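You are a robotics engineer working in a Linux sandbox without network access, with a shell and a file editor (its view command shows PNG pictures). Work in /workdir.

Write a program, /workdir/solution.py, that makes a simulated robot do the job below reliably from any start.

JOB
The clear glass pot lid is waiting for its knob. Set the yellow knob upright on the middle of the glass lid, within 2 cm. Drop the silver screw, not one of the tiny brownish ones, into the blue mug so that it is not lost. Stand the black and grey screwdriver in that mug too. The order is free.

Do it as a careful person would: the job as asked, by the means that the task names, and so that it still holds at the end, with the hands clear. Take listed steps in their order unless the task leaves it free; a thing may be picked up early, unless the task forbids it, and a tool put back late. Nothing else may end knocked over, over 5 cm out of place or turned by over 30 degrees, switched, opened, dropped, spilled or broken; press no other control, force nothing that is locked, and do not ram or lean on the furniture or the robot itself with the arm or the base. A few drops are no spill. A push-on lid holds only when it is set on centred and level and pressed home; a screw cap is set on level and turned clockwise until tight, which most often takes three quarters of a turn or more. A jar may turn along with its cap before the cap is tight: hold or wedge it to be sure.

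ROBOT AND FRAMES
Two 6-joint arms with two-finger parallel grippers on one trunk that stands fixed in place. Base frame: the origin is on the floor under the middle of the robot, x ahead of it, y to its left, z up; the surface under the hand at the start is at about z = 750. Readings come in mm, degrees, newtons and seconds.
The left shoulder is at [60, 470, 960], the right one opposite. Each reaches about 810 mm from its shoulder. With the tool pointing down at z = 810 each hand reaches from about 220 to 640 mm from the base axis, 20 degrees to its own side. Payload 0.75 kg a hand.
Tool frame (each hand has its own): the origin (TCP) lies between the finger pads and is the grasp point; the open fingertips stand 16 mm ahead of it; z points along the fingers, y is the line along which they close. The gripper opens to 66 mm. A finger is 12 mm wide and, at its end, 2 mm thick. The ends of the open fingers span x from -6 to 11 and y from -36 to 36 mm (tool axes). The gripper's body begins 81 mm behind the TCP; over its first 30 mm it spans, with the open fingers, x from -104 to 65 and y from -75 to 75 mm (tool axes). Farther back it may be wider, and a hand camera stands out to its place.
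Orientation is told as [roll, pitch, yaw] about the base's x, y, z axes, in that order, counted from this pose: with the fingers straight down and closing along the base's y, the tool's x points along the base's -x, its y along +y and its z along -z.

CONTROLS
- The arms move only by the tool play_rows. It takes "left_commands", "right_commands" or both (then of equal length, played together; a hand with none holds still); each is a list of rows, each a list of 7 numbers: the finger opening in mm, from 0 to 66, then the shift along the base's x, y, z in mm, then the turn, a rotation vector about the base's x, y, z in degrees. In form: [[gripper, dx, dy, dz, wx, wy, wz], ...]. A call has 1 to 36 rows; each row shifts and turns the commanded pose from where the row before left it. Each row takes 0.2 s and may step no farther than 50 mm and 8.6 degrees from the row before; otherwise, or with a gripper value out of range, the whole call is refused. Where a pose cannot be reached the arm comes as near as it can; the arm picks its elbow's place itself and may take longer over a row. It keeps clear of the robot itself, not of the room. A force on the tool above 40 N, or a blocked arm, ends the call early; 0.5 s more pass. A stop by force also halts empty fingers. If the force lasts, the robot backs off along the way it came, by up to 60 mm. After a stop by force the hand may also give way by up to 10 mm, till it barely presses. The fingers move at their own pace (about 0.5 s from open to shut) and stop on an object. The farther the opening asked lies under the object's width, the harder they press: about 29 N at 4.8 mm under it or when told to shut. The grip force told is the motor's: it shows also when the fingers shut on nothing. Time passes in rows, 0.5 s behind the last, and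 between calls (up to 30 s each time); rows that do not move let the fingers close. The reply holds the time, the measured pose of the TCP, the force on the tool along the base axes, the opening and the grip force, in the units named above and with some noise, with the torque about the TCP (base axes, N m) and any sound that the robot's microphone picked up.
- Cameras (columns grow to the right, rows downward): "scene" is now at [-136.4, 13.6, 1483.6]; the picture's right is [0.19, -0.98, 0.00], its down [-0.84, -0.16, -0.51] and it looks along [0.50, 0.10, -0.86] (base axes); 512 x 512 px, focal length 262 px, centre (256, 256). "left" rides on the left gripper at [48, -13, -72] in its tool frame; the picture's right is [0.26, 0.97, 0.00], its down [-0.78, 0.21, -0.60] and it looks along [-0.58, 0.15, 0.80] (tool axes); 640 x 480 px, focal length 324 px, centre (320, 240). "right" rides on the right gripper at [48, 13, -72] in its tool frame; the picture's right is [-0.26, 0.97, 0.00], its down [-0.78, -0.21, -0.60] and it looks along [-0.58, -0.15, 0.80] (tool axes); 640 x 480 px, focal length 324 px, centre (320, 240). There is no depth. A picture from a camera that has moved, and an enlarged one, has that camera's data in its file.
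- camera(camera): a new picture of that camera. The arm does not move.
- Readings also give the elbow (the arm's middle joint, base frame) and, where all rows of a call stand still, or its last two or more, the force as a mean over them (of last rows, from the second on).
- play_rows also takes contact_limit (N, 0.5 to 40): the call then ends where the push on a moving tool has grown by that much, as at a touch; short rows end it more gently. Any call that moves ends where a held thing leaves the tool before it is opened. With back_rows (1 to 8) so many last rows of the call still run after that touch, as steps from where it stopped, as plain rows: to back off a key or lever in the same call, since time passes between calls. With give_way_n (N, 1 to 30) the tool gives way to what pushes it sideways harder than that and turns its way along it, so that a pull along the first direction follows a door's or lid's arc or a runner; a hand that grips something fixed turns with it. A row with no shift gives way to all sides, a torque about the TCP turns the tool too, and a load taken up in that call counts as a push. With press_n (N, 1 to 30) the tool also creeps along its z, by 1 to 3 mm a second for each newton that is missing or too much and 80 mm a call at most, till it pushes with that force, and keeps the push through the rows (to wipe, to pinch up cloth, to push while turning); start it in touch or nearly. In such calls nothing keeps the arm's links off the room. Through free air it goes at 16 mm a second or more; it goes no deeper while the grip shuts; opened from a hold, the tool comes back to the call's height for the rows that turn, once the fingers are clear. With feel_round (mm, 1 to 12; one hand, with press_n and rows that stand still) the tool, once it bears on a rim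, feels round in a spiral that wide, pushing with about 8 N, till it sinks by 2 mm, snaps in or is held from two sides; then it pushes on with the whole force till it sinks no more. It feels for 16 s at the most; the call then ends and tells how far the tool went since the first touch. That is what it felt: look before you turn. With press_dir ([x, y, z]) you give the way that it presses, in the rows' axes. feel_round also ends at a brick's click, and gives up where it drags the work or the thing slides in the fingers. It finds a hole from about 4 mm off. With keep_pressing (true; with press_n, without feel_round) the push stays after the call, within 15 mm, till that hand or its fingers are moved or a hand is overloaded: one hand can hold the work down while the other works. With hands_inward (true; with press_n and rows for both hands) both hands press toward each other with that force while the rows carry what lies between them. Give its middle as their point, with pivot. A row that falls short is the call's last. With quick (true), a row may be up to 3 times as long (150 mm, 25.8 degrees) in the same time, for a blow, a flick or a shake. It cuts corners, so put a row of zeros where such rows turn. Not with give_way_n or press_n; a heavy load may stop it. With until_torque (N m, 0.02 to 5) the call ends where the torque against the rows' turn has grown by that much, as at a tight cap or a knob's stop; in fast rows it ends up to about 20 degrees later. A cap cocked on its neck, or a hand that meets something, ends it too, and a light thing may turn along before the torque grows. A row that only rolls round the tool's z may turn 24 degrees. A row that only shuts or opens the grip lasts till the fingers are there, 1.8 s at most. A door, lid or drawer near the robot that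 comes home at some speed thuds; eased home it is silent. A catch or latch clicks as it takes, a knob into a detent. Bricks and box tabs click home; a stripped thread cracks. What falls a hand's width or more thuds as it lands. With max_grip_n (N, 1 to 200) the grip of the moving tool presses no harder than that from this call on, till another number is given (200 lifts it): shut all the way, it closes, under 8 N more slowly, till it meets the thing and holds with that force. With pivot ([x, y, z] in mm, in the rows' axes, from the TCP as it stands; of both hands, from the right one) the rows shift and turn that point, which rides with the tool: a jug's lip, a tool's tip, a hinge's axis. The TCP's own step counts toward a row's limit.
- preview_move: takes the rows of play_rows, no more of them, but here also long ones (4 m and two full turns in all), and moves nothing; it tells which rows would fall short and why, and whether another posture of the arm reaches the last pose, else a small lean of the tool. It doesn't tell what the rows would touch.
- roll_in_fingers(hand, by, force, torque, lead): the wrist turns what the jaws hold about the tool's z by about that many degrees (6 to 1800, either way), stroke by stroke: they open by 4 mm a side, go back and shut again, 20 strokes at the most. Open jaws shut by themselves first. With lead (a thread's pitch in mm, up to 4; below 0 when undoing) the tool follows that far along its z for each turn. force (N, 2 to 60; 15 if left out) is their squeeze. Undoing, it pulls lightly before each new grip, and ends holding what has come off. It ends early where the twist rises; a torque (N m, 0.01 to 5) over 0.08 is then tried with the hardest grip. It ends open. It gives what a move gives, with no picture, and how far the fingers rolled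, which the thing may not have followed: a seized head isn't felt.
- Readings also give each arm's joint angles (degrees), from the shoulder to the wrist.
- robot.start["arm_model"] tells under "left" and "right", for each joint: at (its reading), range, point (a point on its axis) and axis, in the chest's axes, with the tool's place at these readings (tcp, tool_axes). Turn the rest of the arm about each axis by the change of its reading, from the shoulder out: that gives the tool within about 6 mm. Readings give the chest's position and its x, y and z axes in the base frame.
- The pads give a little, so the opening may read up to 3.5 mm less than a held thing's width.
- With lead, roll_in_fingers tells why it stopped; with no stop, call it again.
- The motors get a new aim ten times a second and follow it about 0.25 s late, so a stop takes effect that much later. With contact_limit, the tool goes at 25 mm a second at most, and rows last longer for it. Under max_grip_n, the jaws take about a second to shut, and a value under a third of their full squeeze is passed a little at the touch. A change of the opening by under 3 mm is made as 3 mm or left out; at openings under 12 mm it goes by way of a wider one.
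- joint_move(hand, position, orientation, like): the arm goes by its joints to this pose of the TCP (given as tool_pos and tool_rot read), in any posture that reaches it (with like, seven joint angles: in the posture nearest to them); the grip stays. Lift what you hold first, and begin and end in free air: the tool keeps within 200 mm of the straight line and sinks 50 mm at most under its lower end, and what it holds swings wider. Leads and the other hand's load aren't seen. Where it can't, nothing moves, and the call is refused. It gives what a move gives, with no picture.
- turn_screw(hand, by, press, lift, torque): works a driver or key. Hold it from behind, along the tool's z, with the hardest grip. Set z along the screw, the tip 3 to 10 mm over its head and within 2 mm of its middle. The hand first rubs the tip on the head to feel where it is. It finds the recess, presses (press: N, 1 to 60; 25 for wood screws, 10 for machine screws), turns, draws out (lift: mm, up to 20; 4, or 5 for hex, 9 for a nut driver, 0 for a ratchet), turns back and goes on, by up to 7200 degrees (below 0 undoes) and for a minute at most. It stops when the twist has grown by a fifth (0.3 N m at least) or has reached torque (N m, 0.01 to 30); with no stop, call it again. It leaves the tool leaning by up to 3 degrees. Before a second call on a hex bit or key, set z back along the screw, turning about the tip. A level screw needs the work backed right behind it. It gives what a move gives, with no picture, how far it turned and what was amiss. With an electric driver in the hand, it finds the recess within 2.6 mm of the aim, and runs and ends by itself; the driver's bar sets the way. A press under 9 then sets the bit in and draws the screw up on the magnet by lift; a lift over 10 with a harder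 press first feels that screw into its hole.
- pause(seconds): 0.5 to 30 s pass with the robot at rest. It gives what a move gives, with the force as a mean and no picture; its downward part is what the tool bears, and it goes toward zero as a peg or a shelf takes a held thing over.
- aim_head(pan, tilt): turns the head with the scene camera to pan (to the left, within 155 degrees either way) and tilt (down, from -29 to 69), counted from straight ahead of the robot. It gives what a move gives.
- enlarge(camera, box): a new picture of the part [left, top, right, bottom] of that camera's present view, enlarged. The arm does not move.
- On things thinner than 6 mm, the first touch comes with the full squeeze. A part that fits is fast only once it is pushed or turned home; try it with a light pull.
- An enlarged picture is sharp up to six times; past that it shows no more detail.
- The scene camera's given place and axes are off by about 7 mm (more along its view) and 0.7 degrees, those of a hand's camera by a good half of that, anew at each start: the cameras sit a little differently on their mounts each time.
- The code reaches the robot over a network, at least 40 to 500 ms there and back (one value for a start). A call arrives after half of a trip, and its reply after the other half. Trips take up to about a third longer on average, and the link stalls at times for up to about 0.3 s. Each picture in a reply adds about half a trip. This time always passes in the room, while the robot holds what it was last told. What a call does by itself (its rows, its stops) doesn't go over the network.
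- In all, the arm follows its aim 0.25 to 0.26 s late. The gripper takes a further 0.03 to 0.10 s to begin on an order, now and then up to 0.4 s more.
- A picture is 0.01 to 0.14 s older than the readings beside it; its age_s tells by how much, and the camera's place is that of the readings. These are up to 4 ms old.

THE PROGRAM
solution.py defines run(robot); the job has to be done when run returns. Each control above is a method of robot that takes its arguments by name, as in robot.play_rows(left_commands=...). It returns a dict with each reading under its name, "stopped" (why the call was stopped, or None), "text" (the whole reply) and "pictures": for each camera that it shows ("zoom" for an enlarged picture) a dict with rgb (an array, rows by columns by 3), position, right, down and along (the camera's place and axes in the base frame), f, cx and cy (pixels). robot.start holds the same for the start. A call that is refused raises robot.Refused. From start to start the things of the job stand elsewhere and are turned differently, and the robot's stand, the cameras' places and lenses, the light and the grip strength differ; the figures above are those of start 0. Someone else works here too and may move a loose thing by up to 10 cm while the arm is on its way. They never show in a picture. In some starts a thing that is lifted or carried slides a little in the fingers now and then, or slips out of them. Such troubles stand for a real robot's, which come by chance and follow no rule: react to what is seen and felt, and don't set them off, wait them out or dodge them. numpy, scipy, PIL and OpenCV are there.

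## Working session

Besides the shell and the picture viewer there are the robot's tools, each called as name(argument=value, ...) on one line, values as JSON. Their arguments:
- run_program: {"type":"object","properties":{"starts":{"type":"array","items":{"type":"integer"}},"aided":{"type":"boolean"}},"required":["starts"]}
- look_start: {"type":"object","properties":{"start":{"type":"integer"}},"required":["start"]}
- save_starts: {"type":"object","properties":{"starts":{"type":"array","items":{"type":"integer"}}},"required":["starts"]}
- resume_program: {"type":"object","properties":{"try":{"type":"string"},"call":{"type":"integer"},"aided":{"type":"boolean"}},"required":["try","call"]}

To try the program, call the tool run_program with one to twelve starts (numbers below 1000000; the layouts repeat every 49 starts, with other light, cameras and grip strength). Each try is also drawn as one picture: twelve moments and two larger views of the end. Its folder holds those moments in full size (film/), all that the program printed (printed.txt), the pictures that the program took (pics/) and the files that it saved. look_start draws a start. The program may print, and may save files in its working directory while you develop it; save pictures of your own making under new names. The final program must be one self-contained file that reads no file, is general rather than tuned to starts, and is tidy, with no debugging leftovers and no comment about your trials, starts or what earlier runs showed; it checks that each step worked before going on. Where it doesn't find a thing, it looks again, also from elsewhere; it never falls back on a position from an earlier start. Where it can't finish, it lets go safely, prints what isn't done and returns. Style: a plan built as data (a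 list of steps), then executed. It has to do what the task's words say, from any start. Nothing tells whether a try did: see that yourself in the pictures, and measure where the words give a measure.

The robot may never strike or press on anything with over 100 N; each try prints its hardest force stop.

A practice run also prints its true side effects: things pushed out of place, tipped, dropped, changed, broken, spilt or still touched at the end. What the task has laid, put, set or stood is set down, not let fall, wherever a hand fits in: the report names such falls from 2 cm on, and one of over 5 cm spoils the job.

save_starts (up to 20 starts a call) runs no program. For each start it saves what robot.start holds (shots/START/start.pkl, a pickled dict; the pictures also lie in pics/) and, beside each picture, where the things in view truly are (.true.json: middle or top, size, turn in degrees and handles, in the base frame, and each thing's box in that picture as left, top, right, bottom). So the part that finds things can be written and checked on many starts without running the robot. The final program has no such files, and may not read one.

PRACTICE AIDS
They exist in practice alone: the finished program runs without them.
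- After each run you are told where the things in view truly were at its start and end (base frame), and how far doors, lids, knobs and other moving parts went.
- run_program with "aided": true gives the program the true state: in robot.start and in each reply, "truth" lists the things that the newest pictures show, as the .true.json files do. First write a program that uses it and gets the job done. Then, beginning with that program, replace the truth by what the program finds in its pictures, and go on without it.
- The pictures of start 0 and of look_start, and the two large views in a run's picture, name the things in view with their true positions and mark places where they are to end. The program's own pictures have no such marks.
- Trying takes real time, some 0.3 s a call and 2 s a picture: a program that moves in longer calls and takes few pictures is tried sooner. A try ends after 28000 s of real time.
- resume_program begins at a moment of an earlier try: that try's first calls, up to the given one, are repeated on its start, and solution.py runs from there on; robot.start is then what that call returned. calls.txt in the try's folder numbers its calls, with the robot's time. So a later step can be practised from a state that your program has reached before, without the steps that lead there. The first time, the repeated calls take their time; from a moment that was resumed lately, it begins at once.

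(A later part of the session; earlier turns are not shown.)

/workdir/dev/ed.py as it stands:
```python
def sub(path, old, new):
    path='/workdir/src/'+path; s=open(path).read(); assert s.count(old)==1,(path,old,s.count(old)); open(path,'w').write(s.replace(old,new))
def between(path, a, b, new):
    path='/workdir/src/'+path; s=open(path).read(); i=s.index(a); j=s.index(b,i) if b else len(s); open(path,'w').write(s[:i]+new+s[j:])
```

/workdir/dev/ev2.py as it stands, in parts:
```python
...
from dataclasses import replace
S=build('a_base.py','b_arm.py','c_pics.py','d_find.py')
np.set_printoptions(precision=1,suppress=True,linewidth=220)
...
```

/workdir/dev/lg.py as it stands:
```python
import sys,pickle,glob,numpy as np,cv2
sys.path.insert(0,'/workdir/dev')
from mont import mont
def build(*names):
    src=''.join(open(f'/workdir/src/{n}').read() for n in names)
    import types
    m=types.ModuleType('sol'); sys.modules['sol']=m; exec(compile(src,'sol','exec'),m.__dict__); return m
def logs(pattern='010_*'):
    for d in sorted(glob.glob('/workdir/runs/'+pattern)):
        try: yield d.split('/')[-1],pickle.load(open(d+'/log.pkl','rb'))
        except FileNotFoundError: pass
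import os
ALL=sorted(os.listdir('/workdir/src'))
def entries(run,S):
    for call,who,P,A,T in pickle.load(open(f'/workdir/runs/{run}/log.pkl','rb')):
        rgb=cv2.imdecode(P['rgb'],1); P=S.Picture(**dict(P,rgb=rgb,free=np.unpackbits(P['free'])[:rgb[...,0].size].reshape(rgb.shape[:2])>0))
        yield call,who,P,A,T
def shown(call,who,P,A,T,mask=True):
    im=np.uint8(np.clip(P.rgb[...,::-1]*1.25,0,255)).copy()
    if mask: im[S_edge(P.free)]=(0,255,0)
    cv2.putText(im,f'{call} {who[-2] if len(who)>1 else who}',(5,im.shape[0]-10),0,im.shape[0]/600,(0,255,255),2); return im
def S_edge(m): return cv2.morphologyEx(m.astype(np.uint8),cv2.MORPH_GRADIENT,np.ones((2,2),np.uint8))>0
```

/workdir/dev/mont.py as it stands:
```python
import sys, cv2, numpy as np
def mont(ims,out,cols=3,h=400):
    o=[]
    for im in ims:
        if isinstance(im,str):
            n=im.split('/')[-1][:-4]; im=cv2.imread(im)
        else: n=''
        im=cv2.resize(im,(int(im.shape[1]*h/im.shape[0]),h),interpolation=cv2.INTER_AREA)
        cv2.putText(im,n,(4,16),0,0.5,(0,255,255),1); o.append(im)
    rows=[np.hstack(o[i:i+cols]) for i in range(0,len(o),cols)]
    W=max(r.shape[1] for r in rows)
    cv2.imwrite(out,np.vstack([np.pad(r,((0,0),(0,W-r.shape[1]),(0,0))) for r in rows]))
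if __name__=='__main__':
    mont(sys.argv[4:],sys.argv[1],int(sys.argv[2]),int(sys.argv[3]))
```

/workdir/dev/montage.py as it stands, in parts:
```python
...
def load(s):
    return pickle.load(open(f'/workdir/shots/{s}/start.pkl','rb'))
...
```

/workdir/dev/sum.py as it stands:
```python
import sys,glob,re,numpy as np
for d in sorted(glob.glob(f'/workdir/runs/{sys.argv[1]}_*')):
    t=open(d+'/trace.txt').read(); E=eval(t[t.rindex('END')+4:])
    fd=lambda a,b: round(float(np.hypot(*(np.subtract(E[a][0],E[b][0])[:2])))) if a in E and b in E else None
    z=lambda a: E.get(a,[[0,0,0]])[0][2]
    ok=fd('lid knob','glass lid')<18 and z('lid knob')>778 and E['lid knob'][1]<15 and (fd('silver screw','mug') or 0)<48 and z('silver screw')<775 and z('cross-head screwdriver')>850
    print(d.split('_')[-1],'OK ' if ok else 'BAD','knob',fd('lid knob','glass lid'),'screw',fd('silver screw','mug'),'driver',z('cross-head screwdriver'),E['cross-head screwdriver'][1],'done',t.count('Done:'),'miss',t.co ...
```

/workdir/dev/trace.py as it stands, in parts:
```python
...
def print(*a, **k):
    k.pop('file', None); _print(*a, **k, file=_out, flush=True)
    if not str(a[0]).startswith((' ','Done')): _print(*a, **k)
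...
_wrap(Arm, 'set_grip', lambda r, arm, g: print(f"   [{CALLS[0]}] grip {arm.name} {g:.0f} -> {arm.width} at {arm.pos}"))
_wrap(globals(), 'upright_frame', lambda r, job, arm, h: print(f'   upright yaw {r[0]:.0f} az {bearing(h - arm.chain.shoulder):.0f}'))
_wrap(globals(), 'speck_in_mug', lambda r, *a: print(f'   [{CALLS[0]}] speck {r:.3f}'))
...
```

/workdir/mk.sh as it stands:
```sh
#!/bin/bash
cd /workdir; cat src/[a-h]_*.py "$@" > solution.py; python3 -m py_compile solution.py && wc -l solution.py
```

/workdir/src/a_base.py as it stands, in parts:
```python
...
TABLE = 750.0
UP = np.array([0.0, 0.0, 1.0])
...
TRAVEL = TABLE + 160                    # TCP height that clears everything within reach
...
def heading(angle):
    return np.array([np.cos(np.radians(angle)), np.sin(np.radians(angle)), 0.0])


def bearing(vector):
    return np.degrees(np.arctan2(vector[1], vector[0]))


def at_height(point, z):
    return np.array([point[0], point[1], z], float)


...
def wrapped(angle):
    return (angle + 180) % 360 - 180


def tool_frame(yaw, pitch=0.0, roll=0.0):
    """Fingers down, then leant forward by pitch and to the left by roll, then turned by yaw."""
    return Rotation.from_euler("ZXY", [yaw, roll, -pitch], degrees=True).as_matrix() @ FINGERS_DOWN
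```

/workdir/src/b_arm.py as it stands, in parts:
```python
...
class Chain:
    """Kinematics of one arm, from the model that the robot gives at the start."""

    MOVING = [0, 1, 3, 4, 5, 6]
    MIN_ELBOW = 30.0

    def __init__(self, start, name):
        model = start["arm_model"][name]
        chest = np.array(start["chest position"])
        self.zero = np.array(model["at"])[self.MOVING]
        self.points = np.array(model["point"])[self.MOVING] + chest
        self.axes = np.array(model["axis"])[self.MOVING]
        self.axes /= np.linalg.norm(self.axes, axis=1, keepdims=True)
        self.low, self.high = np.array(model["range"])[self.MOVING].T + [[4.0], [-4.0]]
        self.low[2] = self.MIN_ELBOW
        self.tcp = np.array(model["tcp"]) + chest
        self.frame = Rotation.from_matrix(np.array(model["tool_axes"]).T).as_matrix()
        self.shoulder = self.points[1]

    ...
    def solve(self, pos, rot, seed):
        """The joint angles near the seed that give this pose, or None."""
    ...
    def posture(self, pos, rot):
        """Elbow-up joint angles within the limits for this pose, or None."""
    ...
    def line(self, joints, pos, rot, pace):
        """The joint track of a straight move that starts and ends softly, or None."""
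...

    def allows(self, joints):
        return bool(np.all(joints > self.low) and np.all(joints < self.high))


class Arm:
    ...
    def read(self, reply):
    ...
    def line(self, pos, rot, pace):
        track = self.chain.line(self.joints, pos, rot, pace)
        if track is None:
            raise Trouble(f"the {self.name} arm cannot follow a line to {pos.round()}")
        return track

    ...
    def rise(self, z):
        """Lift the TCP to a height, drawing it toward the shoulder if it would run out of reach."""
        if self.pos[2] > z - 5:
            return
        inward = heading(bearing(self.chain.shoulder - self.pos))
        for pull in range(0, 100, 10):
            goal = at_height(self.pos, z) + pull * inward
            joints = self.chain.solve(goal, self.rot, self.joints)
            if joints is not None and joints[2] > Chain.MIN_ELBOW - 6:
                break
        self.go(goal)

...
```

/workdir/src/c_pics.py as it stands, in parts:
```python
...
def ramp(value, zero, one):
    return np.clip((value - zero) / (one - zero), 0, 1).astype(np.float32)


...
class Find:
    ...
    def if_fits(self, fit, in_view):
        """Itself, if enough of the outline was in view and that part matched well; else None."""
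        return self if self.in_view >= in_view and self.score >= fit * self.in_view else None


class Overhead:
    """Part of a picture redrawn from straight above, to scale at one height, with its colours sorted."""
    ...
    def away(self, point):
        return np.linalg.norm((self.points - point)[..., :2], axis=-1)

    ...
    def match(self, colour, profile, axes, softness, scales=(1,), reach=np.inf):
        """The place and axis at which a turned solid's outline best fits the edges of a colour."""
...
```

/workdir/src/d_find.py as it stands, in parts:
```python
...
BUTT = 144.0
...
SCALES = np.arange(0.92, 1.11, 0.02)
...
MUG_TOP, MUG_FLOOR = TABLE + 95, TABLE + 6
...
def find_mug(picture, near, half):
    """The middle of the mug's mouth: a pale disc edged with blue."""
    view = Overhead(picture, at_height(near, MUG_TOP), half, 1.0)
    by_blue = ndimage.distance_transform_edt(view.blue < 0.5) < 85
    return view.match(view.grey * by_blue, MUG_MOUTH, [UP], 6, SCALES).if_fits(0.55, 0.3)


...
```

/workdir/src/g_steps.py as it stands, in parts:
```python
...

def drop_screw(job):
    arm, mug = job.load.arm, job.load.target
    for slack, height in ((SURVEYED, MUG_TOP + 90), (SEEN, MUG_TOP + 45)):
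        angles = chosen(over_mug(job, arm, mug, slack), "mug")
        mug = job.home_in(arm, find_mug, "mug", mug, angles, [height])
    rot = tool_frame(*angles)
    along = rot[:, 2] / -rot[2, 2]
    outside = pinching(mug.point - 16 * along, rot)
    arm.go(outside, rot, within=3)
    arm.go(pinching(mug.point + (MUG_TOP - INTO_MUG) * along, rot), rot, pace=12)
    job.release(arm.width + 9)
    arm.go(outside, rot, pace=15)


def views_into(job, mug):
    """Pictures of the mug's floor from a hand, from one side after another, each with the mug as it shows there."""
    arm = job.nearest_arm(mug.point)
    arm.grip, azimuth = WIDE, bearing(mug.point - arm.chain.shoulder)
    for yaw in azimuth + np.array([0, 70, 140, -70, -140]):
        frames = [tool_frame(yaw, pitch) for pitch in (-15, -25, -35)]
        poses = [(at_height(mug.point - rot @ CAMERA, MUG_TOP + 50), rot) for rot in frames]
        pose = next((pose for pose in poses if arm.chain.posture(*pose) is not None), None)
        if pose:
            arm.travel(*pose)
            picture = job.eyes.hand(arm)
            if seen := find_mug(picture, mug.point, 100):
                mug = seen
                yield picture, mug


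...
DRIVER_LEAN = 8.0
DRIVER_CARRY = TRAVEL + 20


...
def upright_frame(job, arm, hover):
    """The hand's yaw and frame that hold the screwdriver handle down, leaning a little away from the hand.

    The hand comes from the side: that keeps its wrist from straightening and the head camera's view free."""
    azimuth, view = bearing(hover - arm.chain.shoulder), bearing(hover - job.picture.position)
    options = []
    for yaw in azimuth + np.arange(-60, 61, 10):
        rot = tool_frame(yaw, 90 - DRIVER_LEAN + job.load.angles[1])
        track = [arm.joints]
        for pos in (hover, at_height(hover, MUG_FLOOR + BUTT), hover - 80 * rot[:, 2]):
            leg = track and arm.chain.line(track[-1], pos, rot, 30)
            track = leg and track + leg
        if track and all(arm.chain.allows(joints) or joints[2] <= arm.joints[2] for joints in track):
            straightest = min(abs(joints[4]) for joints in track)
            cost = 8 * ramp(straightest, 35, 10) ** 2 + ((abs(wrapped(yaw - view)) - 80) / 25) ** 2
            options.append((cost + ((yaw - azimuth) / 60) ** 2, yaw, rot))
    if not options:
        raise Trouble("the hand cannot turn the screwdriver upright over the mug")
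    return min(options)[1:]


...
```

View /workdir/view/a.png

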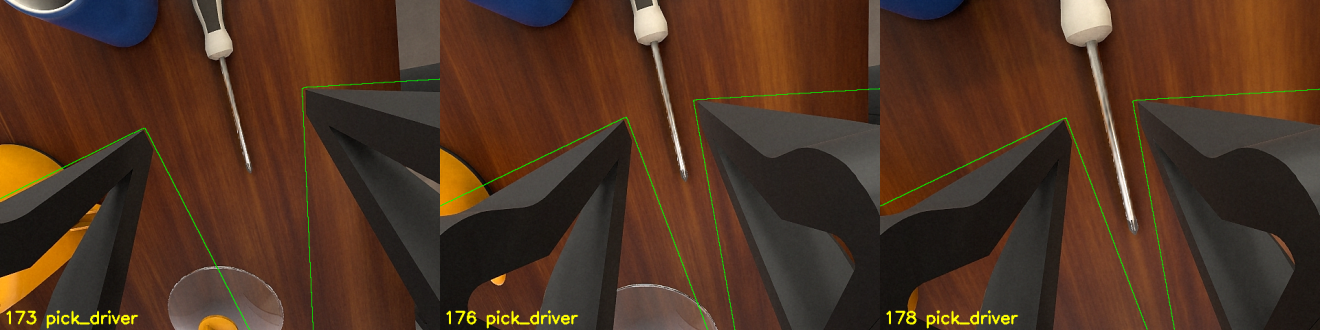

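```bash
cd /workdir && python3 - <<'E'
import sys,re,glob; sys.path.insert(0,'dev')
from lg import *
from scipy import ndimage
S=build(*ALL)
st=pickle.load(open(sorted(glob.glob('shots/*/start.pkl'))[0],'rb'))
C=S.Chain(st,'right'); print(C.low,C.high)
rows=[]
for f in sorted(glob.glob('runs/02[4-7]_*/trace.txt')):
    t=open(f).read()
    i=t.index('upright yaw'); t=t[:i]
    ang=np.array(re.findall(r'choose right [\d.]+ \[(.*?)\]',t)[-1].split(),float)
    pos=np.array(re.findall(r'grip right 0 -> [\d.]+ at \[(.*?)\]',t)[-1].split(),float)
    tilt=re.findall(r'screwdriver .*? tilt (\d+)',t)[-1]
    rot=S.tool_frame(*ang); j=C.posture(pos,rot); out=[]
    for z in (930,985):
        inward=S.heading(S.bearing(C.shoulder-pos))
        for pull in range(0,100,10):
            q=C.solve(S.at_height(pos,z)+pull*inward,rot,j)
            if q is not None and q[2]>24: break
        out.append((pull,q[[2,4]].round().tolist()))
    rows.append((f.split('/')[1][4:],tilt,ang[1],out))
for r in rows[::3]: print(r)
print(sorted(int(r[1]) for r in rows), max(r[3][1][1][1] for r in rows), max(r[3][1][0] for r in rows))
# false positives of the mug finder
fp=[];tp=[]
for d in sorted(glob.glob('runs/027_*')):
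    for call,who,P,A,T in entries(d.split('/')[1],S):
        if 'drop_screw' in who or 'views_into' in who or (A is None and call<40):
            near,half=(np.array(T['mug']['centre'],float),170) if A else (S.BENCH,S.BENCH_HALF)
            v=S.Overhead(P,S.at_height(near,845),half,1.0); by=ndimage.distance_transform_edt(v.blue<0.5)<85
            m=v.match(v.grey*by,S.MUG_MOUTH,[S.UP],6,S.SCALES); tp.append(round(m.score/m.in_view,2))
            v.seen&=v.away(m.point)>55
            m=v.match(v.grey*by,S.MUG_MOUTH,[S.UP],6,S.SCALES)
            if m.in_view>.3: fp.append(round(m.score/m.in_view,2))
print(sorted(tp)[:8],sorted(fp)[-8:])
E
```

```text
[-171. -100.   30. -171. -101. -171.] [171.  66. 174. 171. 122. 171.]
('start11', '88', np.float64(-20.0), [(0, [50.0, 99.0]), (0, [39.0, 110.0])])
('start18', '88', np.float64(-20.0), [(0, [60.0, 100.0]), (0, [51.0, 110.0])])
('start4', '88', np.float64(-20.0), [(0, [54.0, 101.0]), (0, [44.0, 111.0])])
('start13', '88', np.float64(-20.0), [(0, [59.0, 100.0]), (0, [50.0, 110.0])])
('start2', '92', np.float64(-5.0), [(0, [66.0, 85.0]), (0, [57.0, 95.0])])
('start8', '89', np.float64(-15.0), [(0, [36.0, 102.0]), (10, [28.0, 111.0])])
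('start23', '88', np.float64(-20.0), [(0, [55.0, 98.0]), (0, [45.0, 107.0])])
('start31', '93', np.float64(-15.0), [(0, [53.0, 98.0]), (0, [42.0, 109.0])])
('start50', '87', np.float64(-20.0), [(0, [68.0, 93.0]), (0, [61.0, 102.0])])
('start59', '88', np.float64(-15.0), [(0, [50.0, 100.0]), (0, [37.0, 111.0])])
('start74', '89', np.float64(-20.0), [(0, [62.0, 93.0]), (0, [54.0, 102.0])])
('start78', '132', np.float64(-20.0), [(0, [53.0, 101.0]), (0, [42.0, 111.0])])
[87, 87, 87, 87, 87, 87, 88, 88, 88, 88, 88, 88, 88, 88, 88, 88, 88, 88, 88, 89, 89, 89, 89, 89, 89, 89, 89, 89, 90, 90, 92, 93, 95, 96, 114, 132] 112.0 10
[0.55, 0.55, 0.67, 0.75, 0.79, 0.81, 0.83, 0.84] [0.39, 0.4, 0.4, 0.4, 0.4, 0.41, 0.44, 0.47]
```

```bash
cd /workdir && cat > dev/up.py <<'E'
import sys,re,glob; sys.path.insert(0,'dev')
from lg import *
S=build(*ALL); globals().update({k:v for k,v in S.__dict__.items() if not k.startswith('__')})
st=pickle.load(open(sorted(glob.glob('shots/*/start.pkl'))[0],'rb'))
C=Chain(st,'right')
for f in sorted(glob.glob('runs/02[4-7]_*/trace.txt')):
    t=open(f).read()
    i=t.rindex('upright yaw'); was=t[i:].split()[2]; t=t[:i]
    ang=np.array(re.findall(r'choose right [\d.]+ \[(.*?)\]',t)[-1].split(),float)
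    pos=np.array(re.findall(r'grip right 0 -> [\d.]+ at \[(.*?)\]',t)[-1].split(),float)
    mug=np.array(re.findall(r'find_mug \[(.*?)\]',t)[-1].split(),float)
    r0=tool_frame(*ang); j=C.posture(pos,r0); inward=heading(bearing(C.shoulder-pos))
    for pull in range(0,100,10):
        q=C.solve(at_height(pos,985)+pull*inward,r0,j)
        if q is not None and q[2]>24: break
    hover=at_height(mug,MUG_TOP+BUTT+28); az=bearing(hover-C.shoulder); view=bearing(hover-np.array([-136,13,0]))
    o=[]
    for yaw in az+np.arange(-60,61,10):
        rot=tool_frame(yaw,90-DRIVER_LEAN+ang[1]); track=[q]
        for p in (hover,at_height(hover,MUG_FLOOR+BUTT),hover-80*rot[:,2]):
            leg=track and C.line(track[-1],p,rot,30); track=leg and track+leg
        if track:
            T=np.array(track); s=np.abs(T[:,4]).min()
            cost=8*ramp(s,35,10)**2+((abs(wrapped(yaw-view))-80)/25)**2+((yaw-az)/60)**2
            loose=all(C.allows(x) or x[2]<=q[2] for x in track)
            strict=all(C.allows(np.r_[x[:2],max(x[2],31),x[3:]]) and x[2]>23 for x in track)
            o.append((round(float(cost),1),round(yaw),loose,strict,round(T[:,2].min()),round(s)))
    a=min([x for x in o if x[2]],default=None); b=min([x for x in o if x[3]],default=None)
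    print(f.split('/')[1][9:],was,a and a[:2]+a[4:],'same' if a==b else b,end=' | ')
E
python3 dev/up.py
```

```text
11 61 (0.3, 61, 39, 37) same | 12 63 (0.3, 63, 40, 37) same | 16 67 (0.3, 67, 34, 35) same | 18 66 (0.3, 66, 51, 37) same | 2 64 (0.3, 64, 56, 37) same | 3 57 (0.3, 57, 39, 37) same | 4 65 (0.3, 65, 44, 38) same | 7 77 (0.3, 76, 30, 36) same | 0 69 (0.6, 69, 54, 39) same | 13 63 (0.3, 63, 50, 37) same | 17 65 (0.3, 65, 29, 34) same | 19 62 (0.3, 62, 59, 38) same | 2 64 (0.3, 64, 57, 37) same | 21 69 (0.3, 69, 40, 38) same | 6 63 (0.3, 63, 56, 37) same | 8 65 (0.3, 65, 28, 35) same | 14 65 (0.3, 65, 54, 38) same | 22 63 (0.3, 63, 45, 37) same | 23 74 (0.3, 74, 45, 36) same | 24 64 (0.3, 64, 43, 37) same | 27 73 (0.3, 73, 49, 37) same | 31 58 (0.3, 58, 42, 37) same | 33 73 None (0.5, 73, False, True, 25, 34) | 34 67 (0.3, 67, 37, 34) same | 50 76 (0.3, 76, 61, 37) same | 54 61 (0.3, 61, 59, 39) same | 58 62 (0.3, 62, 47, 37) same | 59 60 (0.3, 60, 37, 37) same | 64 68 (0.3, 68, 29, 36) same | 69 69 (0.3, 69, 63, 37) same | 74 53 (0.3, 53, 54, 37) same | 75 64 (0.3, 64, 32, 35) same | 77 63 (0.3, 63, 49, 36) same | 78 55 (0.3, 55, 50, 36) same | 79 57 (0.3, 57, 43, 36) same | 81 59 (0.3, 59, 34, 38) same | 
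```

```bash
cd /workdir && python3 - <<'E'
import sys; sys.path.insert(0,'dev')
from ed import *
sub('b_arm.py','    MIN_ELBOW = 30.0\n','    WORKING_ELBOW, PASSING_ELBOW = 30.0, 22.0     # the least bend to work with, and to pass through\n')
sub('b_arm.py','        self.low[2] = self.MIN_ELBOW\n','')
sub('b_arm.py','''    def allows(self, joints):
        return bool(np.all(joints > self.low) and np.all(joints < self.high))''','''    def allows(self, joints, elbow=WORKING_ELBOW):
        return bool(np.all(joints > self.low) and np.all(joints < self.high) and joints[2] > elbow)''')
sub('b_arm.py','joints[2] > Chain.MIN_ELBOW - 6','joints[2] > Chain.PASSING_ELBOW + 3')
sub('g_steps.py','all(arm.chain.allows(joints) or joints[2] <= arm.joints[2] for joints in track)','all(arm.chain.allows(joints, Chain.PASSING_ELBOW) for joints in track)')
sub('g_steps.py','DRIVER_CARRY = TRAVEL + 20\n','DRIVER_CARRY = TABLE + 235      # even a handle that sags in the fingers clears the mug from here\n')
sub('d_find.py','MUG_MOUTH, [UP], 6, SCALES).if_fits(0.55, 0.3)','MUG_MOUTH, [UP], 6, SCALES).if_fits(0.5, 0.3)')
E
grep -n "MIN_ELBOW" src/* dev/trace.py; ./mk.sh dev/trace.py
```

```text
1444 solution.py
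```

run_program(starts=[54,78,33,57,63,66,71,73], aided=true)

```text
start 54: the program ran to its end; ended at 256 s after 207 calls; force stops 0; side effects: none; picture: runs/028_start54/film.png
truly, at the start (base frame, mm): lid knob middle [462.0, 374.0, 762.0], turned -34.0 degrees; glass lid middle [433.0, 156.0, 761.0], turned -95.0 degrees; silver screw middle [375.0, -17.0, 757.0], turned 55.0 degrees; mug middle [449.0, -236.0, 797.0], turned -12.0 degrees; cross-head screwdriver middle [350.0, -152.0, 762.0], turned 0.0 degrees; round base cover middle [641.0, -58.0, 848.0], turned -90.0 degrees; black screw middle [641.0, -58.0, 844.0], turned -90.0 degrees; pot switch middle [670.0, 23.0, 826.0], turned to -12.0 degrees (shut -12.0, open 12.0); electric pot middle [610.0, -59.0, 802.0], turned -90.0 degrees
truly, at the end (base frame, mm): lid knob middle [441.0, 155.0, 783.0], turned -49.0 degrees; glass lid middle [433.0, 156.0, 761.0], turned -95.0 degrees; mug middle [448.0, -236.0, 797.0], turned -12.0 degrees; cross-head screwdriver middle [460.0, -226.0, 870.0], turned 6.0 degrees; power bank middle [516.0, 530.0, 762.0], turned -85.0 degrees; microfibre cloth middle [596.0, -480.0, 772.0], its own corners [[626.0, -392.0, 753.0], [708.0, -560.0, 757.0], [566.0, -560.0, 759.0], [538.0, -400.0, 753.0]], 38% lying open; click pen middle [622.0, 430.0, 758.0], turned -104.0 degrees
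truly, parts that move: pot switch turns from -12 (shut) to 12 (open) degrees: -12 at the start, -12 to -12 on the way, -12 at the end; power bank button slides from 0 (shut) to 1 (open) mm: -0 at the start, -0 to -0 on the way, -0 at the end; pen button slides from 0 (shut) to 5 (open) mm: -0 at the start, -0 to -0 on the way, -0 at the end

start 78: the program ran to its end; ended at 610 s after 450 calls; force stops 0; side effects: none; picture: runs/028_start78/film.png
truly, at the start (base frame, mm): lid knob middle [474.0, 378.0, 762.0], turned -55.0 degrees; glass lid middle [622.0, 163.0, 761.0], turned 23.0 degrees; silver screw middle [497.0, 74.0, 757.0], turned 60.0 degrees; mug middle [571.0, -238.0, 797.0], turned -85.0 degrees; cross-head screwdriver middle [400.0, -152.0, 762.0], turned 0.0 degrees; round base cover middle [691.0, -58.0, 848.0], turned -90.0 degrees; electric pot middle [660.0, -59.0, 802.0], turned -90.0 degrees
truly, at the end (base frame, mm): lid knob middle [624.0, 161.0, 783.0], turned -26.0 degrees; glass lid middle [622.0, 163.0, 761.0], turned 23.0 degrees; silver screw middle [594.0, -210.0, 760.0], turned 143.0 degrees; mug middle [571.0, -238.0, 797.0], turned -85.0 degrees; cross-head screwdriver middle [591.0, -198.0, 866.0], turned -58.0 degrees; power bank middle [566.0, 530.0, 762.0], turned -85.0 degrees
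truly, parts that move: power bank button slides from 0 (shut) to 1 (open) mm: -0 at the start, -0 to -0 on the way, -0 at the end; pen button slides from 0 (shut) to 5 (open) mm: -0 at the start, -0 to -0 on the way, -0 at the end; pot switch turns from -12 (shut) to 12 (open) degrees: -12 at the start, -12 to -12 on the way, -12 at the end; cook lever slides from 0 (shut) to 12 (open) mm: -0 at the start, -0 to -0 on the way, -0 at the end; lid latch turns from 0 (shut) to 60 (open) degrees: -0 at the start, -0 to -0 on the way, -0 at the end; rice cooker lid turns from 0 (shut) to 93 (open) degrees: -0 at the start, -0 to -0 on the way, -0 at the end
Setback: the screw is not where it was.
Setback: the screwdriver and the mug are not both in view.

start 33: the program ran to its end; ended at 339 s after 221 calls; force stops 0; side effects: none; picture: runs/028_start33/film.png
truly, at the start (base frame, mm): lid knob middle [391.0, 470.0, 762.0], turned -70.0 degrees; glass lid middle [570.0, 230.0, 761.0], turned -39.0 degrees; silver screw middle [417.0, -7.0, 757.0], turned -47.0 degrees; mug middle [543.0, -183.0, 797.0], turned -75.0 degrees; cross-head screwdriver middle [350.0, -102.0, 762.0], turned 0.0 degrees; round base cover middle [641.0, -8.0, 848.0], turned -90.0 degrees; black screw middle [641.0, -8.0, 844.0], turned -90.0 degrees; electric pot middle [610.0, -9.0, 802.0], turned -90.0 degrees; click pen middle [622.0, 480.0, 758.0], turned -104.0 degrees; power bank middle [516.0, 579.0, 762.0], turned -85.0 degrees; power bank button middle [526.0, 637.0, 775.0], slid to -0.0 (shut 0.0, open 1.0)
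truly, at the end (base frame, mm): lid knob middle [575.0, 228.0, 783.0], turned -28.0 degrees; glass lid middle [570.0, 230.0, 761.0], turned -39.0 degrees; mug middle [544.0, -184.0, 797.0], turned -72.0 degrees; cross-head screwdriver middle [539.0, -161.0, 869.0], turned -50.0 degrees; power bank middle [516.0, 579.0, 762.0], turned -85.0 degrees; microfibre cloth middle [596.0, -430.0, 772.0], its own corners [[626.0, -342.0, 753.0], [708.0, -510.0, 757.0], [566.0, -511.0, 759.0], [538.0, -350.0, 753.0]], 38% lying open; click pen middle [622.0, 480.0, 758.0], turned -104.0 degrees
truly, parts that move: power bank button slides from 0 (shut) to 1 (open) mm: -0 at the start, -0 to -0 on the way, -0 at the end; pen button slides from 0 (shut) to 5 (open) mm: -0 at the start, -0 to -0 on the way, -0 at the end; rice cooker lid turns from 0 (shut) to 93 (open) degrees: -0 at the start, -0 to -0 on the way, -0 at the end; cook lever slides from 0 (shut) to 12 (open) mm: -0 at the start, -0 to -0 on the way, -0 at the end; lid latch turns from 0 (shut) to 60 (open) degrees: -0 at the start, -0 to -0 on the way, -0 at the end

start 57: the program ran to its end; ended at 480 s after 365 calls; force stops 2, the hardest at 40 N; side effects: none; picture: runs/028_start57/film.png
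truly, at the start (base frame, mm): lid knob middle [416.0, 455.0, 762.0], turned -48.0 degrees; glass lid middle [561.0, 265.0, 761.0], turned -125.0 degrees; silver screw middle [348.0, 248.0, 757.0], turned 57.0 degrees; mug middle [469.0, -165.0, 797.0], turned 149.0 degrees; cross-head screwdriver middle [350.0, -52.0, 762.0], turned 0.0 degrees; power bank middle [516.0, 629.0, 762.0], turned -85.0 degrees; click pen middle [622.0, 530.0, 758.0], turned -104.0 degrees; power bank button middle [526.0, 687.0, 775.0], slid to -0.0 (shut 0.0, open 1.0); round base cover middle [641.0, 42.0, 848.0], turned -90.0 degrees
truly, at the end (base frame, mm): lid knob middle [562.0, 264.0, 783.0], turned -18.0 degrees; glass lid middle [561.0, 265.0, 761.0], turned -125.0 degrees; silver screw middle [506.0, -163.0, 760.0], turned 120.0 degrees; mug middle [469.0, -165.0, 797.0], turned 149.0 degrees; cross-head screwdriver middle [478.0, -181.0, 869.0], turned -49.0 degrees; power bank middle [516.0, 629.0, 762.0], turned -85.0 degrees; microfibre cloth middle [596.0, -380.0, 772.0], its own corners [[626.0, -292.0, 753.0], [708.0, -460.0, 757.0], [566.0, -461.0, 759.0], [538.0, -300.0, 753.0]], 38% lying open; click pen middle [622.0, 530.0, 758.0], turned -104.0 degrees
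truly, parts that move: power bank button slides from 0 (shut) to 1 (open) mm: -0 at the start, -0 to -0 on the way, -0 at the end; pen button slides from 0 (shut) to 5 (open) mm: -0 at the start, -0 to -0 on the way, -0 at the end; pot switch turns from -12 (shut) to 12 (open) degrees: -12 at the start, -12 to -12 on the way, -12 at the end; lid latch turns from 0 (shut) to 60 (open) degrees: -0 at the start, -0 to -0 on the way, -0 at the end; cook lever slides from 0 (shut) to 12 (open) mm: -0 at the start, -0 to -0 on the way, -0 at the end
Setback: the right arm was stopped: stopped in row 3 (right hand): the force on the tool passed its limit at 40 N (the readings are from after the stop); the commanded pose is now the measured one.
Setback: the right arm was stopped: stopped in row 3 (right hand): the force on the tool passed its limit at 40 N (the readings are from after the stop); the commanded pose is now the measured one.
Setback: the load slipped out of the fingers.

start 63: the program ran to its end; ended at 469 s after 364 calls; force stops 0; side effects: none; picture: runs/028_start63/film.png
truly, at the start (base frame, mm): lid knob middle [217.0, 359.0, 762.0], turned -51.0 degrees; glass lid middle [518.0, 210.0, 761.0], turned 160.0 degrees; silver screw middle [392.0, 150.0, 757.0], turned -14.0 degrees; mug middle [443.0, -188.0, 797.0], turned 25.0 degrees; cross-head screwdriver middle [300.0, -102.0, 762.0], turned 0.0 degrees; round base cover middle [591.0, -8.0, 848.0], turned -90.0 degrees; electric pot middle [560.0, -9.0, 802.0], turned -90.0 degrees; pot switch middle [620.0, 73.0, 826.0], turned to -12.0 degrees (shut -12.0, open 12.0)
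truly, at the end (base frame, mm): lid knob middle [525.0, 207.0, 783.0], turned 152.0 degrees; glass lid middle [518.0, 210.0, 761.0], turned 160.0 degrees; silver screw middle [425.0, -190.0, 760.0], turned -69.0 degrees; mug middle [443.0, -188.0, 797.0], turned 25.0 degrees; cross-head screwdriver middle [432.0, -166.0, 867.0], turned -5.0 degrees; power bank middle [466.0, 580.0, 762.0], turned -85.0 degrees; microfibre cloth middle [546.0, -430.0, 772.0], its own corners [[576.0, -342.0, 753.0], [658.0, -510.0, 757.0], [516.0, -510.0, 759.0], [488.0, -350.0, 753.0]], 38% lying open; click pen middle [572.0, 480.0, 758.0], turned -104.0 degrees
truly, parts that move: pot switch turns from -12 (shut) to 12 (open) degrees: -12 at the start, -12 to -12 on the way, -12 at the end; power bank button slides from 0 (shut) to 1 (open) mm: -0 at the start, -0 to -0 on the way, -0 at the end; pen button slides from 0 (shut) to 5 (open) mm: -0 at the start, -0 to -0 on the way, -0 at the end; cook lever slides from 0 (shut) to 12 (open) mm: -0 at the start, -0 to -0 on the way, -0 at the end; lid latch turns from 0 (shut) to 60 (open) degrees: -0 at the start, -0 to -0 on the way, -0 at the end; rice cooker lid turns from 0 (shut) to 93 (open) degrees: -0 at the start, -0 to -0 on the way, -0 at the end

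start 66: the program ran to its end; ended at 482 s after 351 calls; force stops 0; side effects: none; picture: runs/028_start66/film.png
truly, at the start (base frame, mm): lid knob middle [308.0, 375.0, 762.0], turned -10.0 degrees; glass lid middle [683.0, 260.0, 761.0], turned -91.0 degrees; silver screw middle [478.0, 106.0, 757.0], turned -96.0 degrees; mug middle [558.0, -168.0, 797.0], turned -75.0 degrees; cross-head screwdriver middle [400.0, -52.0, 762.0], turned 0.0 degrees; round base cover middle [691.0, 42.0, 848.0], turned -90.0 degrees; electric pot middle [660.0, 41.0, 802.0], turned -90.0 degrees
truly, at the end (base frame, mm): lid knob middle [691.0, 259.0, 783.0], turned 165.0 degrees; glass lid middle [685.0, 260.0, 761.0], turned -91.0 degrees; silver screw middle [571.0, -138.0, 760.0], turned -46.0 degrees; mug middle [558.0, -168.0, 797.0], turned -75.0 degrees; cross-head screwdriver middle [545.0, -157.0, 869.0], turned -30.0 degrees; power bank middle [566.0, 630.0, 762.0], turned -85.0 degrees
truly, parts that move: power bank button slides from 0 (shut) to 1 (open) mm: -0 at the start, -0 to -0 on the way, -0 at the end; pot switch turns from -12 (shut) to 12 (open) degrees: -12 at the start, -12 to -12 on the way, -12 at the end; lid latch turns from 0 (shut) to 60 (open) degrees: -0 at the start, -0 to -0 on the way, -0 at the end; rice cooker lid turns from 0 (shut) to 93 (open) degrees: -0 at the start, -0 to -0 on the way, -0 at the end; cook lever slides from 0 (shut) to 12 (open) mm: -0 at the start, -0 to -0 on the way, -0 at the end

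start 71: the program ran to its end; ended at 428 s after 311 calls; force stops 0; side effects: none; picture: runs/028_start71/film.png
truly, at the start (base frame, mm): lid knob middle [434.0, 387.0, 762.0], turned -101.0 degrees; glass lid middle [490.0, 232.0, 761.0], turned 34.0 degrees; silver screw middle [361.0, 162.0, 757.0], turned -135.0 degrees; mug middle [442.0, -228.0, 797.0], turned -63.0 degrees; cross-head screwdriver middle [350.0, -102.0, 762.0], turned 0.0 degrees; round base cover middle [641.0, -8.0, 848.0], turned -90.0 degrees; black screw middle [641.0, -8.0, 844.0], turned -90.0 degrees; electric pot middle [610.0, -9.0, 802.0], turned -90.0 degrees
truly, at the end (base frame, mm): lid knob middle [481.0, 231.0, 783.0], turned -31.0 degrees; glass lid middle [490.0, 232.0, 761.0], turned 35.0 degrees; silver screw middle [451.0, -197.0, 760.0], turned -89.0 degrees; mug middle [444.0, -226.0, 797.0], turned -60.0 degrees; cross-head screwdriver middle [442.0, -182.0, 868.0], turned -5.0 degrees; power bank middle [516.0, 580.0, 762.0], turned -85.0 degrees; microfibre cloth middle [596.0, -430.0, 772.0], its own corners [[626.0, -342.0, 753.0], [708.0, -510.0, 757.0], [566.0, -510.0, 759.0], [538.0, -350.0, 753.0]], 38% lying open; click pen middle [622.0, 480.0, 758.0], turned -104.0 degrees
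truly, parts that move: power bank button slides from 0 (shut) to 1 (open) mm: -0 at the start, -0 to -0 on the way, -0 at the end; pot switch turns from -12 (shut) to 12 (open) degrees: -12 at the start, -12 to -12 on the way, -12 at the end

start 73: the program ran to its end; ended at 328 s after 276 calls; force stops 0; side effects: none; picture: runs/028_start73/film.png
truly, at the start (base frame, mm): lid knob middle [416.0, 330.0, 762.0], turned -179.0 degrees; glass lid middle [465.0, 181.0, 761.0], turned 84.0 degrees; silver screw middle [348.0, 101.0, 757.0], turned -177.0 degrees; mug middle [509.0, -181.0, 797.0], turned -30.0 degrees; cross-head screwdriver middle [350.0, -102.0, 762.0], turned 0.0 degrees; round base cover middle [641.0, -8.0, 848.0], turned -90.0 degrees; electric pot middle [610.0, -9.0, 802.0], turned -90.0 degrees
truly, at the end (base frame, mm): lid knob middle [468.0, 178.0, 783.0], turned 154.0 degrees; glass lid middle [465.0, 181.0, 761.0], turned 84.0 degrees; silver screw middle [493.0, -175.0, 760.0], turned 133.0 degrees; mug middle [508.0, -181.0, 797.0], turned -30.0 degrees; cross-head screwdriver middle [513.0, -150.0, 870.0], turned -42.0 degrees; power bank middle [516.0, 579.0, 762.0], turned -85.0 degrees; microfibre cloth middle [596.0, -430.0, 772.0], its own corners [[626.0, -342.0, 753.0], [708.0, -510.0, 757.0], [566.0, -511.0, 759.0], [538.0, -350.0, 753.0]], 38% lying open; click pen middle [622.0, 480.0, 758.0], turned -104.0 degrees
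truly, parts that move: power bank button slides from 0 (shut) to 1 (open) mm: -0 at the start, -0 to -0 on the way, -0 at the end; pot switch turns from -12 (shut) to 12 (open) degrees: -12 at the start, -12 to -12 on the way, -12 at the end; cook lever slides from 0 (shut) to 12 (open) mm: -0 at the start, -0 to -0 on the way, -0 at the end; rice cooker lid turns from 0 (shut) to 93 (open) degrees: -0 at the start, -0 to -0 on the way, -0 at the end; lid latch turns from 0 (shut) to 60 (open) degrees: -0 at the start, -0 to -0 on the way, -0 at the end
```

```bash
cd /workdir && python3 dev/sum.py 028 | cut -c1-230; grep -B22 -A12 -m1 "Setback: the right" runs/028_start57/trace.txt | cut -c1-260; echo ======; grep -B12 -A6 "Setback: the screwdriver" runs/028_start78/trace.txt | cut -c1-150
```

```text
start33 OK  knob 5 screw 14 driver 869.0 180 done 3 miss 0 speck ['0.346'] touch [774, 807, 769, 768, 769, 767, 906]
start54 OK  knob 8 screw 20 driver 870.0 170 done 3 miss 0 speck ['0.471'] touch [774, 804, 767, 767, 766, 922]
start57 OK  knob 1 screw 37 driver 869.0 180 done 3 miss 4 speck ['0.348'] touch [773, 805, 767, 767, 767, 768, 767, 767, 770, 768, 767, 770, 902]
start63 OK  knob 8 screw 18 driver 867.0 162 done 3 miss 0 speck ['0.379'] touch [774, 803, 766, 766, 764, 770, 770, 770, 769, 770, 769, 917]
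start66 OK  knob 6 screw 33 driver 869.0 180 done 3 miss 1 speck ['0.168'] touch [780, 798, 792, 797, 770, 769, 768, 763, 764, 765, 896]
start71 OK  knob 9 screw 30 driver 868.0 164 done 3 miss 1 speck ['0.332'] touch [772, 797, 768, 768, 768, 768, 768, 769, 768, 768, 770, 914]
start73 OK  knob 4 screw 16 driver 870.0 167 done 3 miss 1 speck ['0.275'] touch [773, 795, 764, 764, 763, 767, 768, 768, 914]
start78 OK  knob 3 screw 36 driver 866.0 160 done 3 miss 2 speck ['0.371'] touch [771, 798, 798, 800, 771, 767, 767, 768, 764, 765, 765, 765, 769, 768, 770, 903]
      [205] true silver screw [486.0, -174.0, 808.0] yaw -52.0 tilt 66
      [206] true silver screw [506.0, -163.0, 760.0] yaw 120.0 tilt 79
   [206] grip right 16 -> 16.3 at [ 493.2 -169.4  822.4]
   [215] find_mug [ 489. -191.  845.] ax [0. 0. 1.] s0.89 v1.00
   [217] find_mug [ 486. -175.  845.] ax [0. 0. 1.] s0.85 v0.98
   [217] speck 0.348
   [225] find_mug [ 489. -191.  845.] ax [0. 0. 1.] s0.89 v1.00
   [225] find_driver [352. -38. 762.] ax [-0.  1.  0.] s0.78 v1.00
   choose right 2.4 [91. -5.  0.]
   [228] find_driver [352. -25. 762.] ax [0. 1. 0.] s0.71 v0.75
   choose right 2.4 [ 90. -15. -10.]
   [231] find_driver [353. -23. 762.] ax [0. 1. 0.] s0.64 v0.69
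   [233] find_driver [352. -22. 762.] ax [-0.  1.  0.] s0.60 v0.65
   [242] touch None [351.7 -15.2 770.1] z/lag/F 772.6/-2/-2 772.5/-0/-2 770.2/-0/-1 770.1/2/2 770.2/4/4 770.1/7/5 770.1/0/2
   [244] grip right 0 -> 4.8 at [351.  -14.7 769.2]
   pinch shift (tool axes) [-0.4  1.   0.8] width 4.8
      [246] true cross-head screwdriver [349.0, -54.0, 779.0] yaw -1.0 tilt 87
      [246] MISS right [1.4 1.6 7.8] at [349.5 -16.5 786.3] lead [0.2 1.  0.2 0.  0.4 0.3] [-0.1 -1.3 -0.4 -0.2  0.1 -0.2]
      [247] true cross-head screwdriver [344.0, -62.0, 976.0] yaw 1.0 tilt 90
   upright yaw 63 az 33
      [248] stopped stopped in row 3 (right hand): the force on the tool passed its limit at 40 N (t {'left_tool_pos': [248.3, 470.5, 1001.7], 'left_force': [0.1, -1.0, 0.2], 'left_joint angles': [-0.2, -32.1, 0.0, 130.6, 0.0, 81.4, -0.5], 'right_tool_pos': [3
      [248] MISS right [ 150.4 -151.6   41. ] at [345.  -27.  984.1] lead [0.2 1.  0.3 0.  0.3 0.3] [-0.1 -1.3 -0.4 -0.2  0.  -0.2]
Setback: the right arm was stopped: stopped in row 3 (right hand): the force on the tool passed its limit at 40 N (the readings are from after the stop); the commanded pose is now the measured one.
   [250] grip right 0 -> 4.7 at [344.5 -27.3 984.3]
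      [251] true cross-head screwdriver [345.0, -62.0, 980.0] yaw 1.0 tilt 91
      [252] true cross-head screwdriver [351.0, -52.0, 787.0] yaw 0.0 tilt 91
      [253] true cross-head screwdriver [351.0, -52.0, 771.0] yaw 0.0 tilt 91
      [254] true cross-head screwdriver [350.0, -53.0, 767.0] yaw 0.0 tilt 90
   [263] touch None [351.6 -12.5 768.4] z/lag/F 772.4/2/-1 770.4/2/2 769.9/4/1 768.7/5/3 768.4/7/6 768.4/10/9 768.4/-0/1
      [264] true cross-head screwdriver [349.0, -50.0, 762.0] yaw -1.0 tilt 88
   [264] grip right 25 -> 24.2 at [355.4 -12.9 770. ]
   [273] find_mug [ 489. -191.  845.] ax [0. 0. 1.] s0.89 v1.00
   [273] detail 0.028
   [273] find_mug [ 489. -191.  845.] ax [0. 0. 1.] s0.89 v1.00
   [273] find_driver [351. -36. 762.] ax [0. 1. 0.] s0.76 v1.00
======
   [349] find_driver [ 405. -128.  762.] ax [0. 1. 0.] s0.65 v0.69
   [351] find_driver [ 404. -126.  762.] ax [0. 1. 0.] s0.60 v0.65
   [361] touch None [ 405.6 -119.9  768.9] z/lag/F 771.3/0/0 768.7/-0/-2 767.8/1/1 767.4/3/2 767.3/5/6 767.3/8/8 768.9/2/0
      [363] true cross-head screwdriver [405.0, -152.0, 762.0] yaw 0.0 tilt 88
   [363] grip right 0 -> 4.9 at [ 408.  -120.2  767.2]
   pinch shift (tool axes) [-0.1 -2.5  0.3] width 4.5
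      [365] true cross-head screwdriver [406.0, -152.0, 778.0] yaw -3.0 tilt 99
      [366] true cross-head screwdriver [408.0, -147.0, 962.0] yaw -13.0 tilt 129
   upright yaw 55 az 25
      [367] true cross-head screwdriver [602.0, -210.0, 999.0] yaw -56.0 tilt 150
   [368] find_held_driver None
   [368] find_mug [ 582. -226.  845.] ax [0. 0. 1.] s0.90 v1.00
Setback: the screwdriver and the mug are not both in view.
   [369] grip right 0 -> 4.5 at [ 589.8 -213.5 1026.8]
      [370] true cross-head screwdriver [409.0, -145.0, 961.0] yaw -13.0 tilt 130
      [371] true cross-head screwdriver [407.0, -152.0, 785.0] yaw -5.0 tilt 103
      [372] true cross-head screwdriver [406.0, -152.0, 772.0] yaw -1.0 tilt 95
   [382] touch None [ 410.5 -117.6  768.4] z/lag/F 771.9/1/-1 769.6/1/-0 767.3/1/0 767.2/3/3 767.2/6/5 767.1/8/7 768.4/1/-1
   [383] grip right 24 -> 24.8 at [ 410.6 -117.6  768.5]
```

```bash
cd /workdir && grep "stopped stopped" runs/028_start57/trace.txt | sed "s/.*'right_tool_pos/'right_tool_pos/"; awk '/\[273\] find_driver/,0' runs/028_start57/trace.txt | cut -c1-140 | sed -n '1,45p' | grep -v "find_driver"; grep -h "stopped stopped" runs/02[1-7]*/trace.txt | grep -c "force on"
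```

```text
'right_tool_pos': [345.0, -27.0, 984.1], 'right_force': [-15.7, -30.8, -10.6], 'right_joint angles': [62.9, 46.1, 0.0, 34.4, -15.9, 107.5, -29.1]}
'right_tool_pos': [355.8, -22.1, 986.1], 'right_force': [-17.8, -27.8, -11.2], 'right_joint angles': [57.5, 43.6, 0.0, 37.0, -2.5, 102.1, -31.8]}
   choose right 6.4 [90. -5.  0.]
   choose right 6.4 [89. -5.  0.]
   [291] touch None [351.6 -15.9 766.8] z/lag/F 768.6/-2/-1 767.1/-1/1 766.9/1/1 766.3/3/0 766.7/6/4 766.7/8/6 766.8/0/0
      [293] true cross-head screwdriver [353.0, -51.0, 764.0] yaw -1.0 tilt 90
   [293] grip right 0 -> 2.8 at [354.3 -16.  766.5]
   pinch shift (tool axes) [ 0.1 -2.3  0.2] width 2.8
      [295] true cross-head screwdriver [352.0, -53.0, 782.0] yaw -1.0 tilt 89
      [295] MISS right [1.3 2.3 7.3] at [353.  -18.3 784.2] lead [0.1 1.  0.3 0.1 0.3 0.2] [-0.2 -1.3 -0.5 -0.1 -0.1 -0.2]
      [296] true cross-head screwdriver [354.0, -46.0, 923.0] yaw -18.0 tilt 165
   upright yaw 63 az 33
      [297] true cross-head screwdriver [357.0, -47.0, 923.0] yaw -20.0 tilt 167
      [297] stopped stopped in row 3 (right hand): the force on the tool passed its limit at 40 N (t {'left_tool_pos': [248.3, 470.4, 1001.6
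      [297] MISS right [ 140.7 -154.3   36.6] at [355.8 -22.1 986.1] lead [0.1 1.1 0.1 0.1 0.3 0.3] [-0.2 -1.2 -0.7 -0.1 -0.1 -0.1]
Setback: the right arm was stopped: stopped in row 3 (right hand): the force on the tool passed its limit at 40 N (the readings are from aft
      [298] true cross-head screwdriver [357.0, -47.0, 926.0] yaw -20.0 tilt 167
   [299] grip right 0 -> 2.9 at [355.7 -21.8 989. ]
      [300] true cross-head screwdriver [354.0, -46.0, 922.0] yaw -19.0 tilt 165
      [301] true cross-head screwdriver [352.0, -85.0, 784.0] yaw -7.0 tilt 103
      [302] true cross-head screwdriver [351.0, -88.0, 774.0] yaw -4.0 tilt 96
Setback: the load slipped out of the fingers.
      [303] true cross-head screwdriver [351.0, -84.0, 762.0] yaw -1.0 tilt 88
   [303] grip right 15 -> 15.3 at [353.5 -15.4 777.7]
   [311] find_mug [ 489. -191.  845.] ax [0. 0. 1.] s0.89 v1.00
   [311] detail 0.028
   [311] find_mug [ 489. -191.  845.] ax [0. 0. 1.] s0.89 v1.00
   choose right 23.0 [ 90. -15. -10.]
   choose right 23.0 [ 89. -15. -10.]
   [328] touch None [354.  -49.3 770.1] z/lag/F 774.9/-0/1 772.4/-0/0 770.2/-0/3 770.2/2/4 770.3/5/6 770.1/7/10 770.1/-0/3
   [330] grip right 0 -> 4.6 at [353.2 -49.2 768.2]
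   pinch shift (tool axes) [-0.6  1.1  1.7] width 4.6
      [332] true cross-head screwdriver [352.0, -85.0, 781.0] yaw 0.0 tilt 88
      [333] true cross-head screwdriver [352.0, -84.0, 976.0] yaw -1.0 tilt 91
   upright yaw 63 az 33
      [334] true cross-head screwdriver [499.0, -181.0, 993.0] yaw -47.0 tilt 173
   [335] find_held_driver [ 510.7 -195.6 1018.5] ax [0.  0.1 1. ] s0.67 v1.00
   [335] find_mug [ 489. -191.  845.] ax [0. 0. 1.] s0.91 v1.00
      [336] true cross-head screwdriver [482.0, -167.0, 991.0] yaw -47.0 tilt 173
1
```

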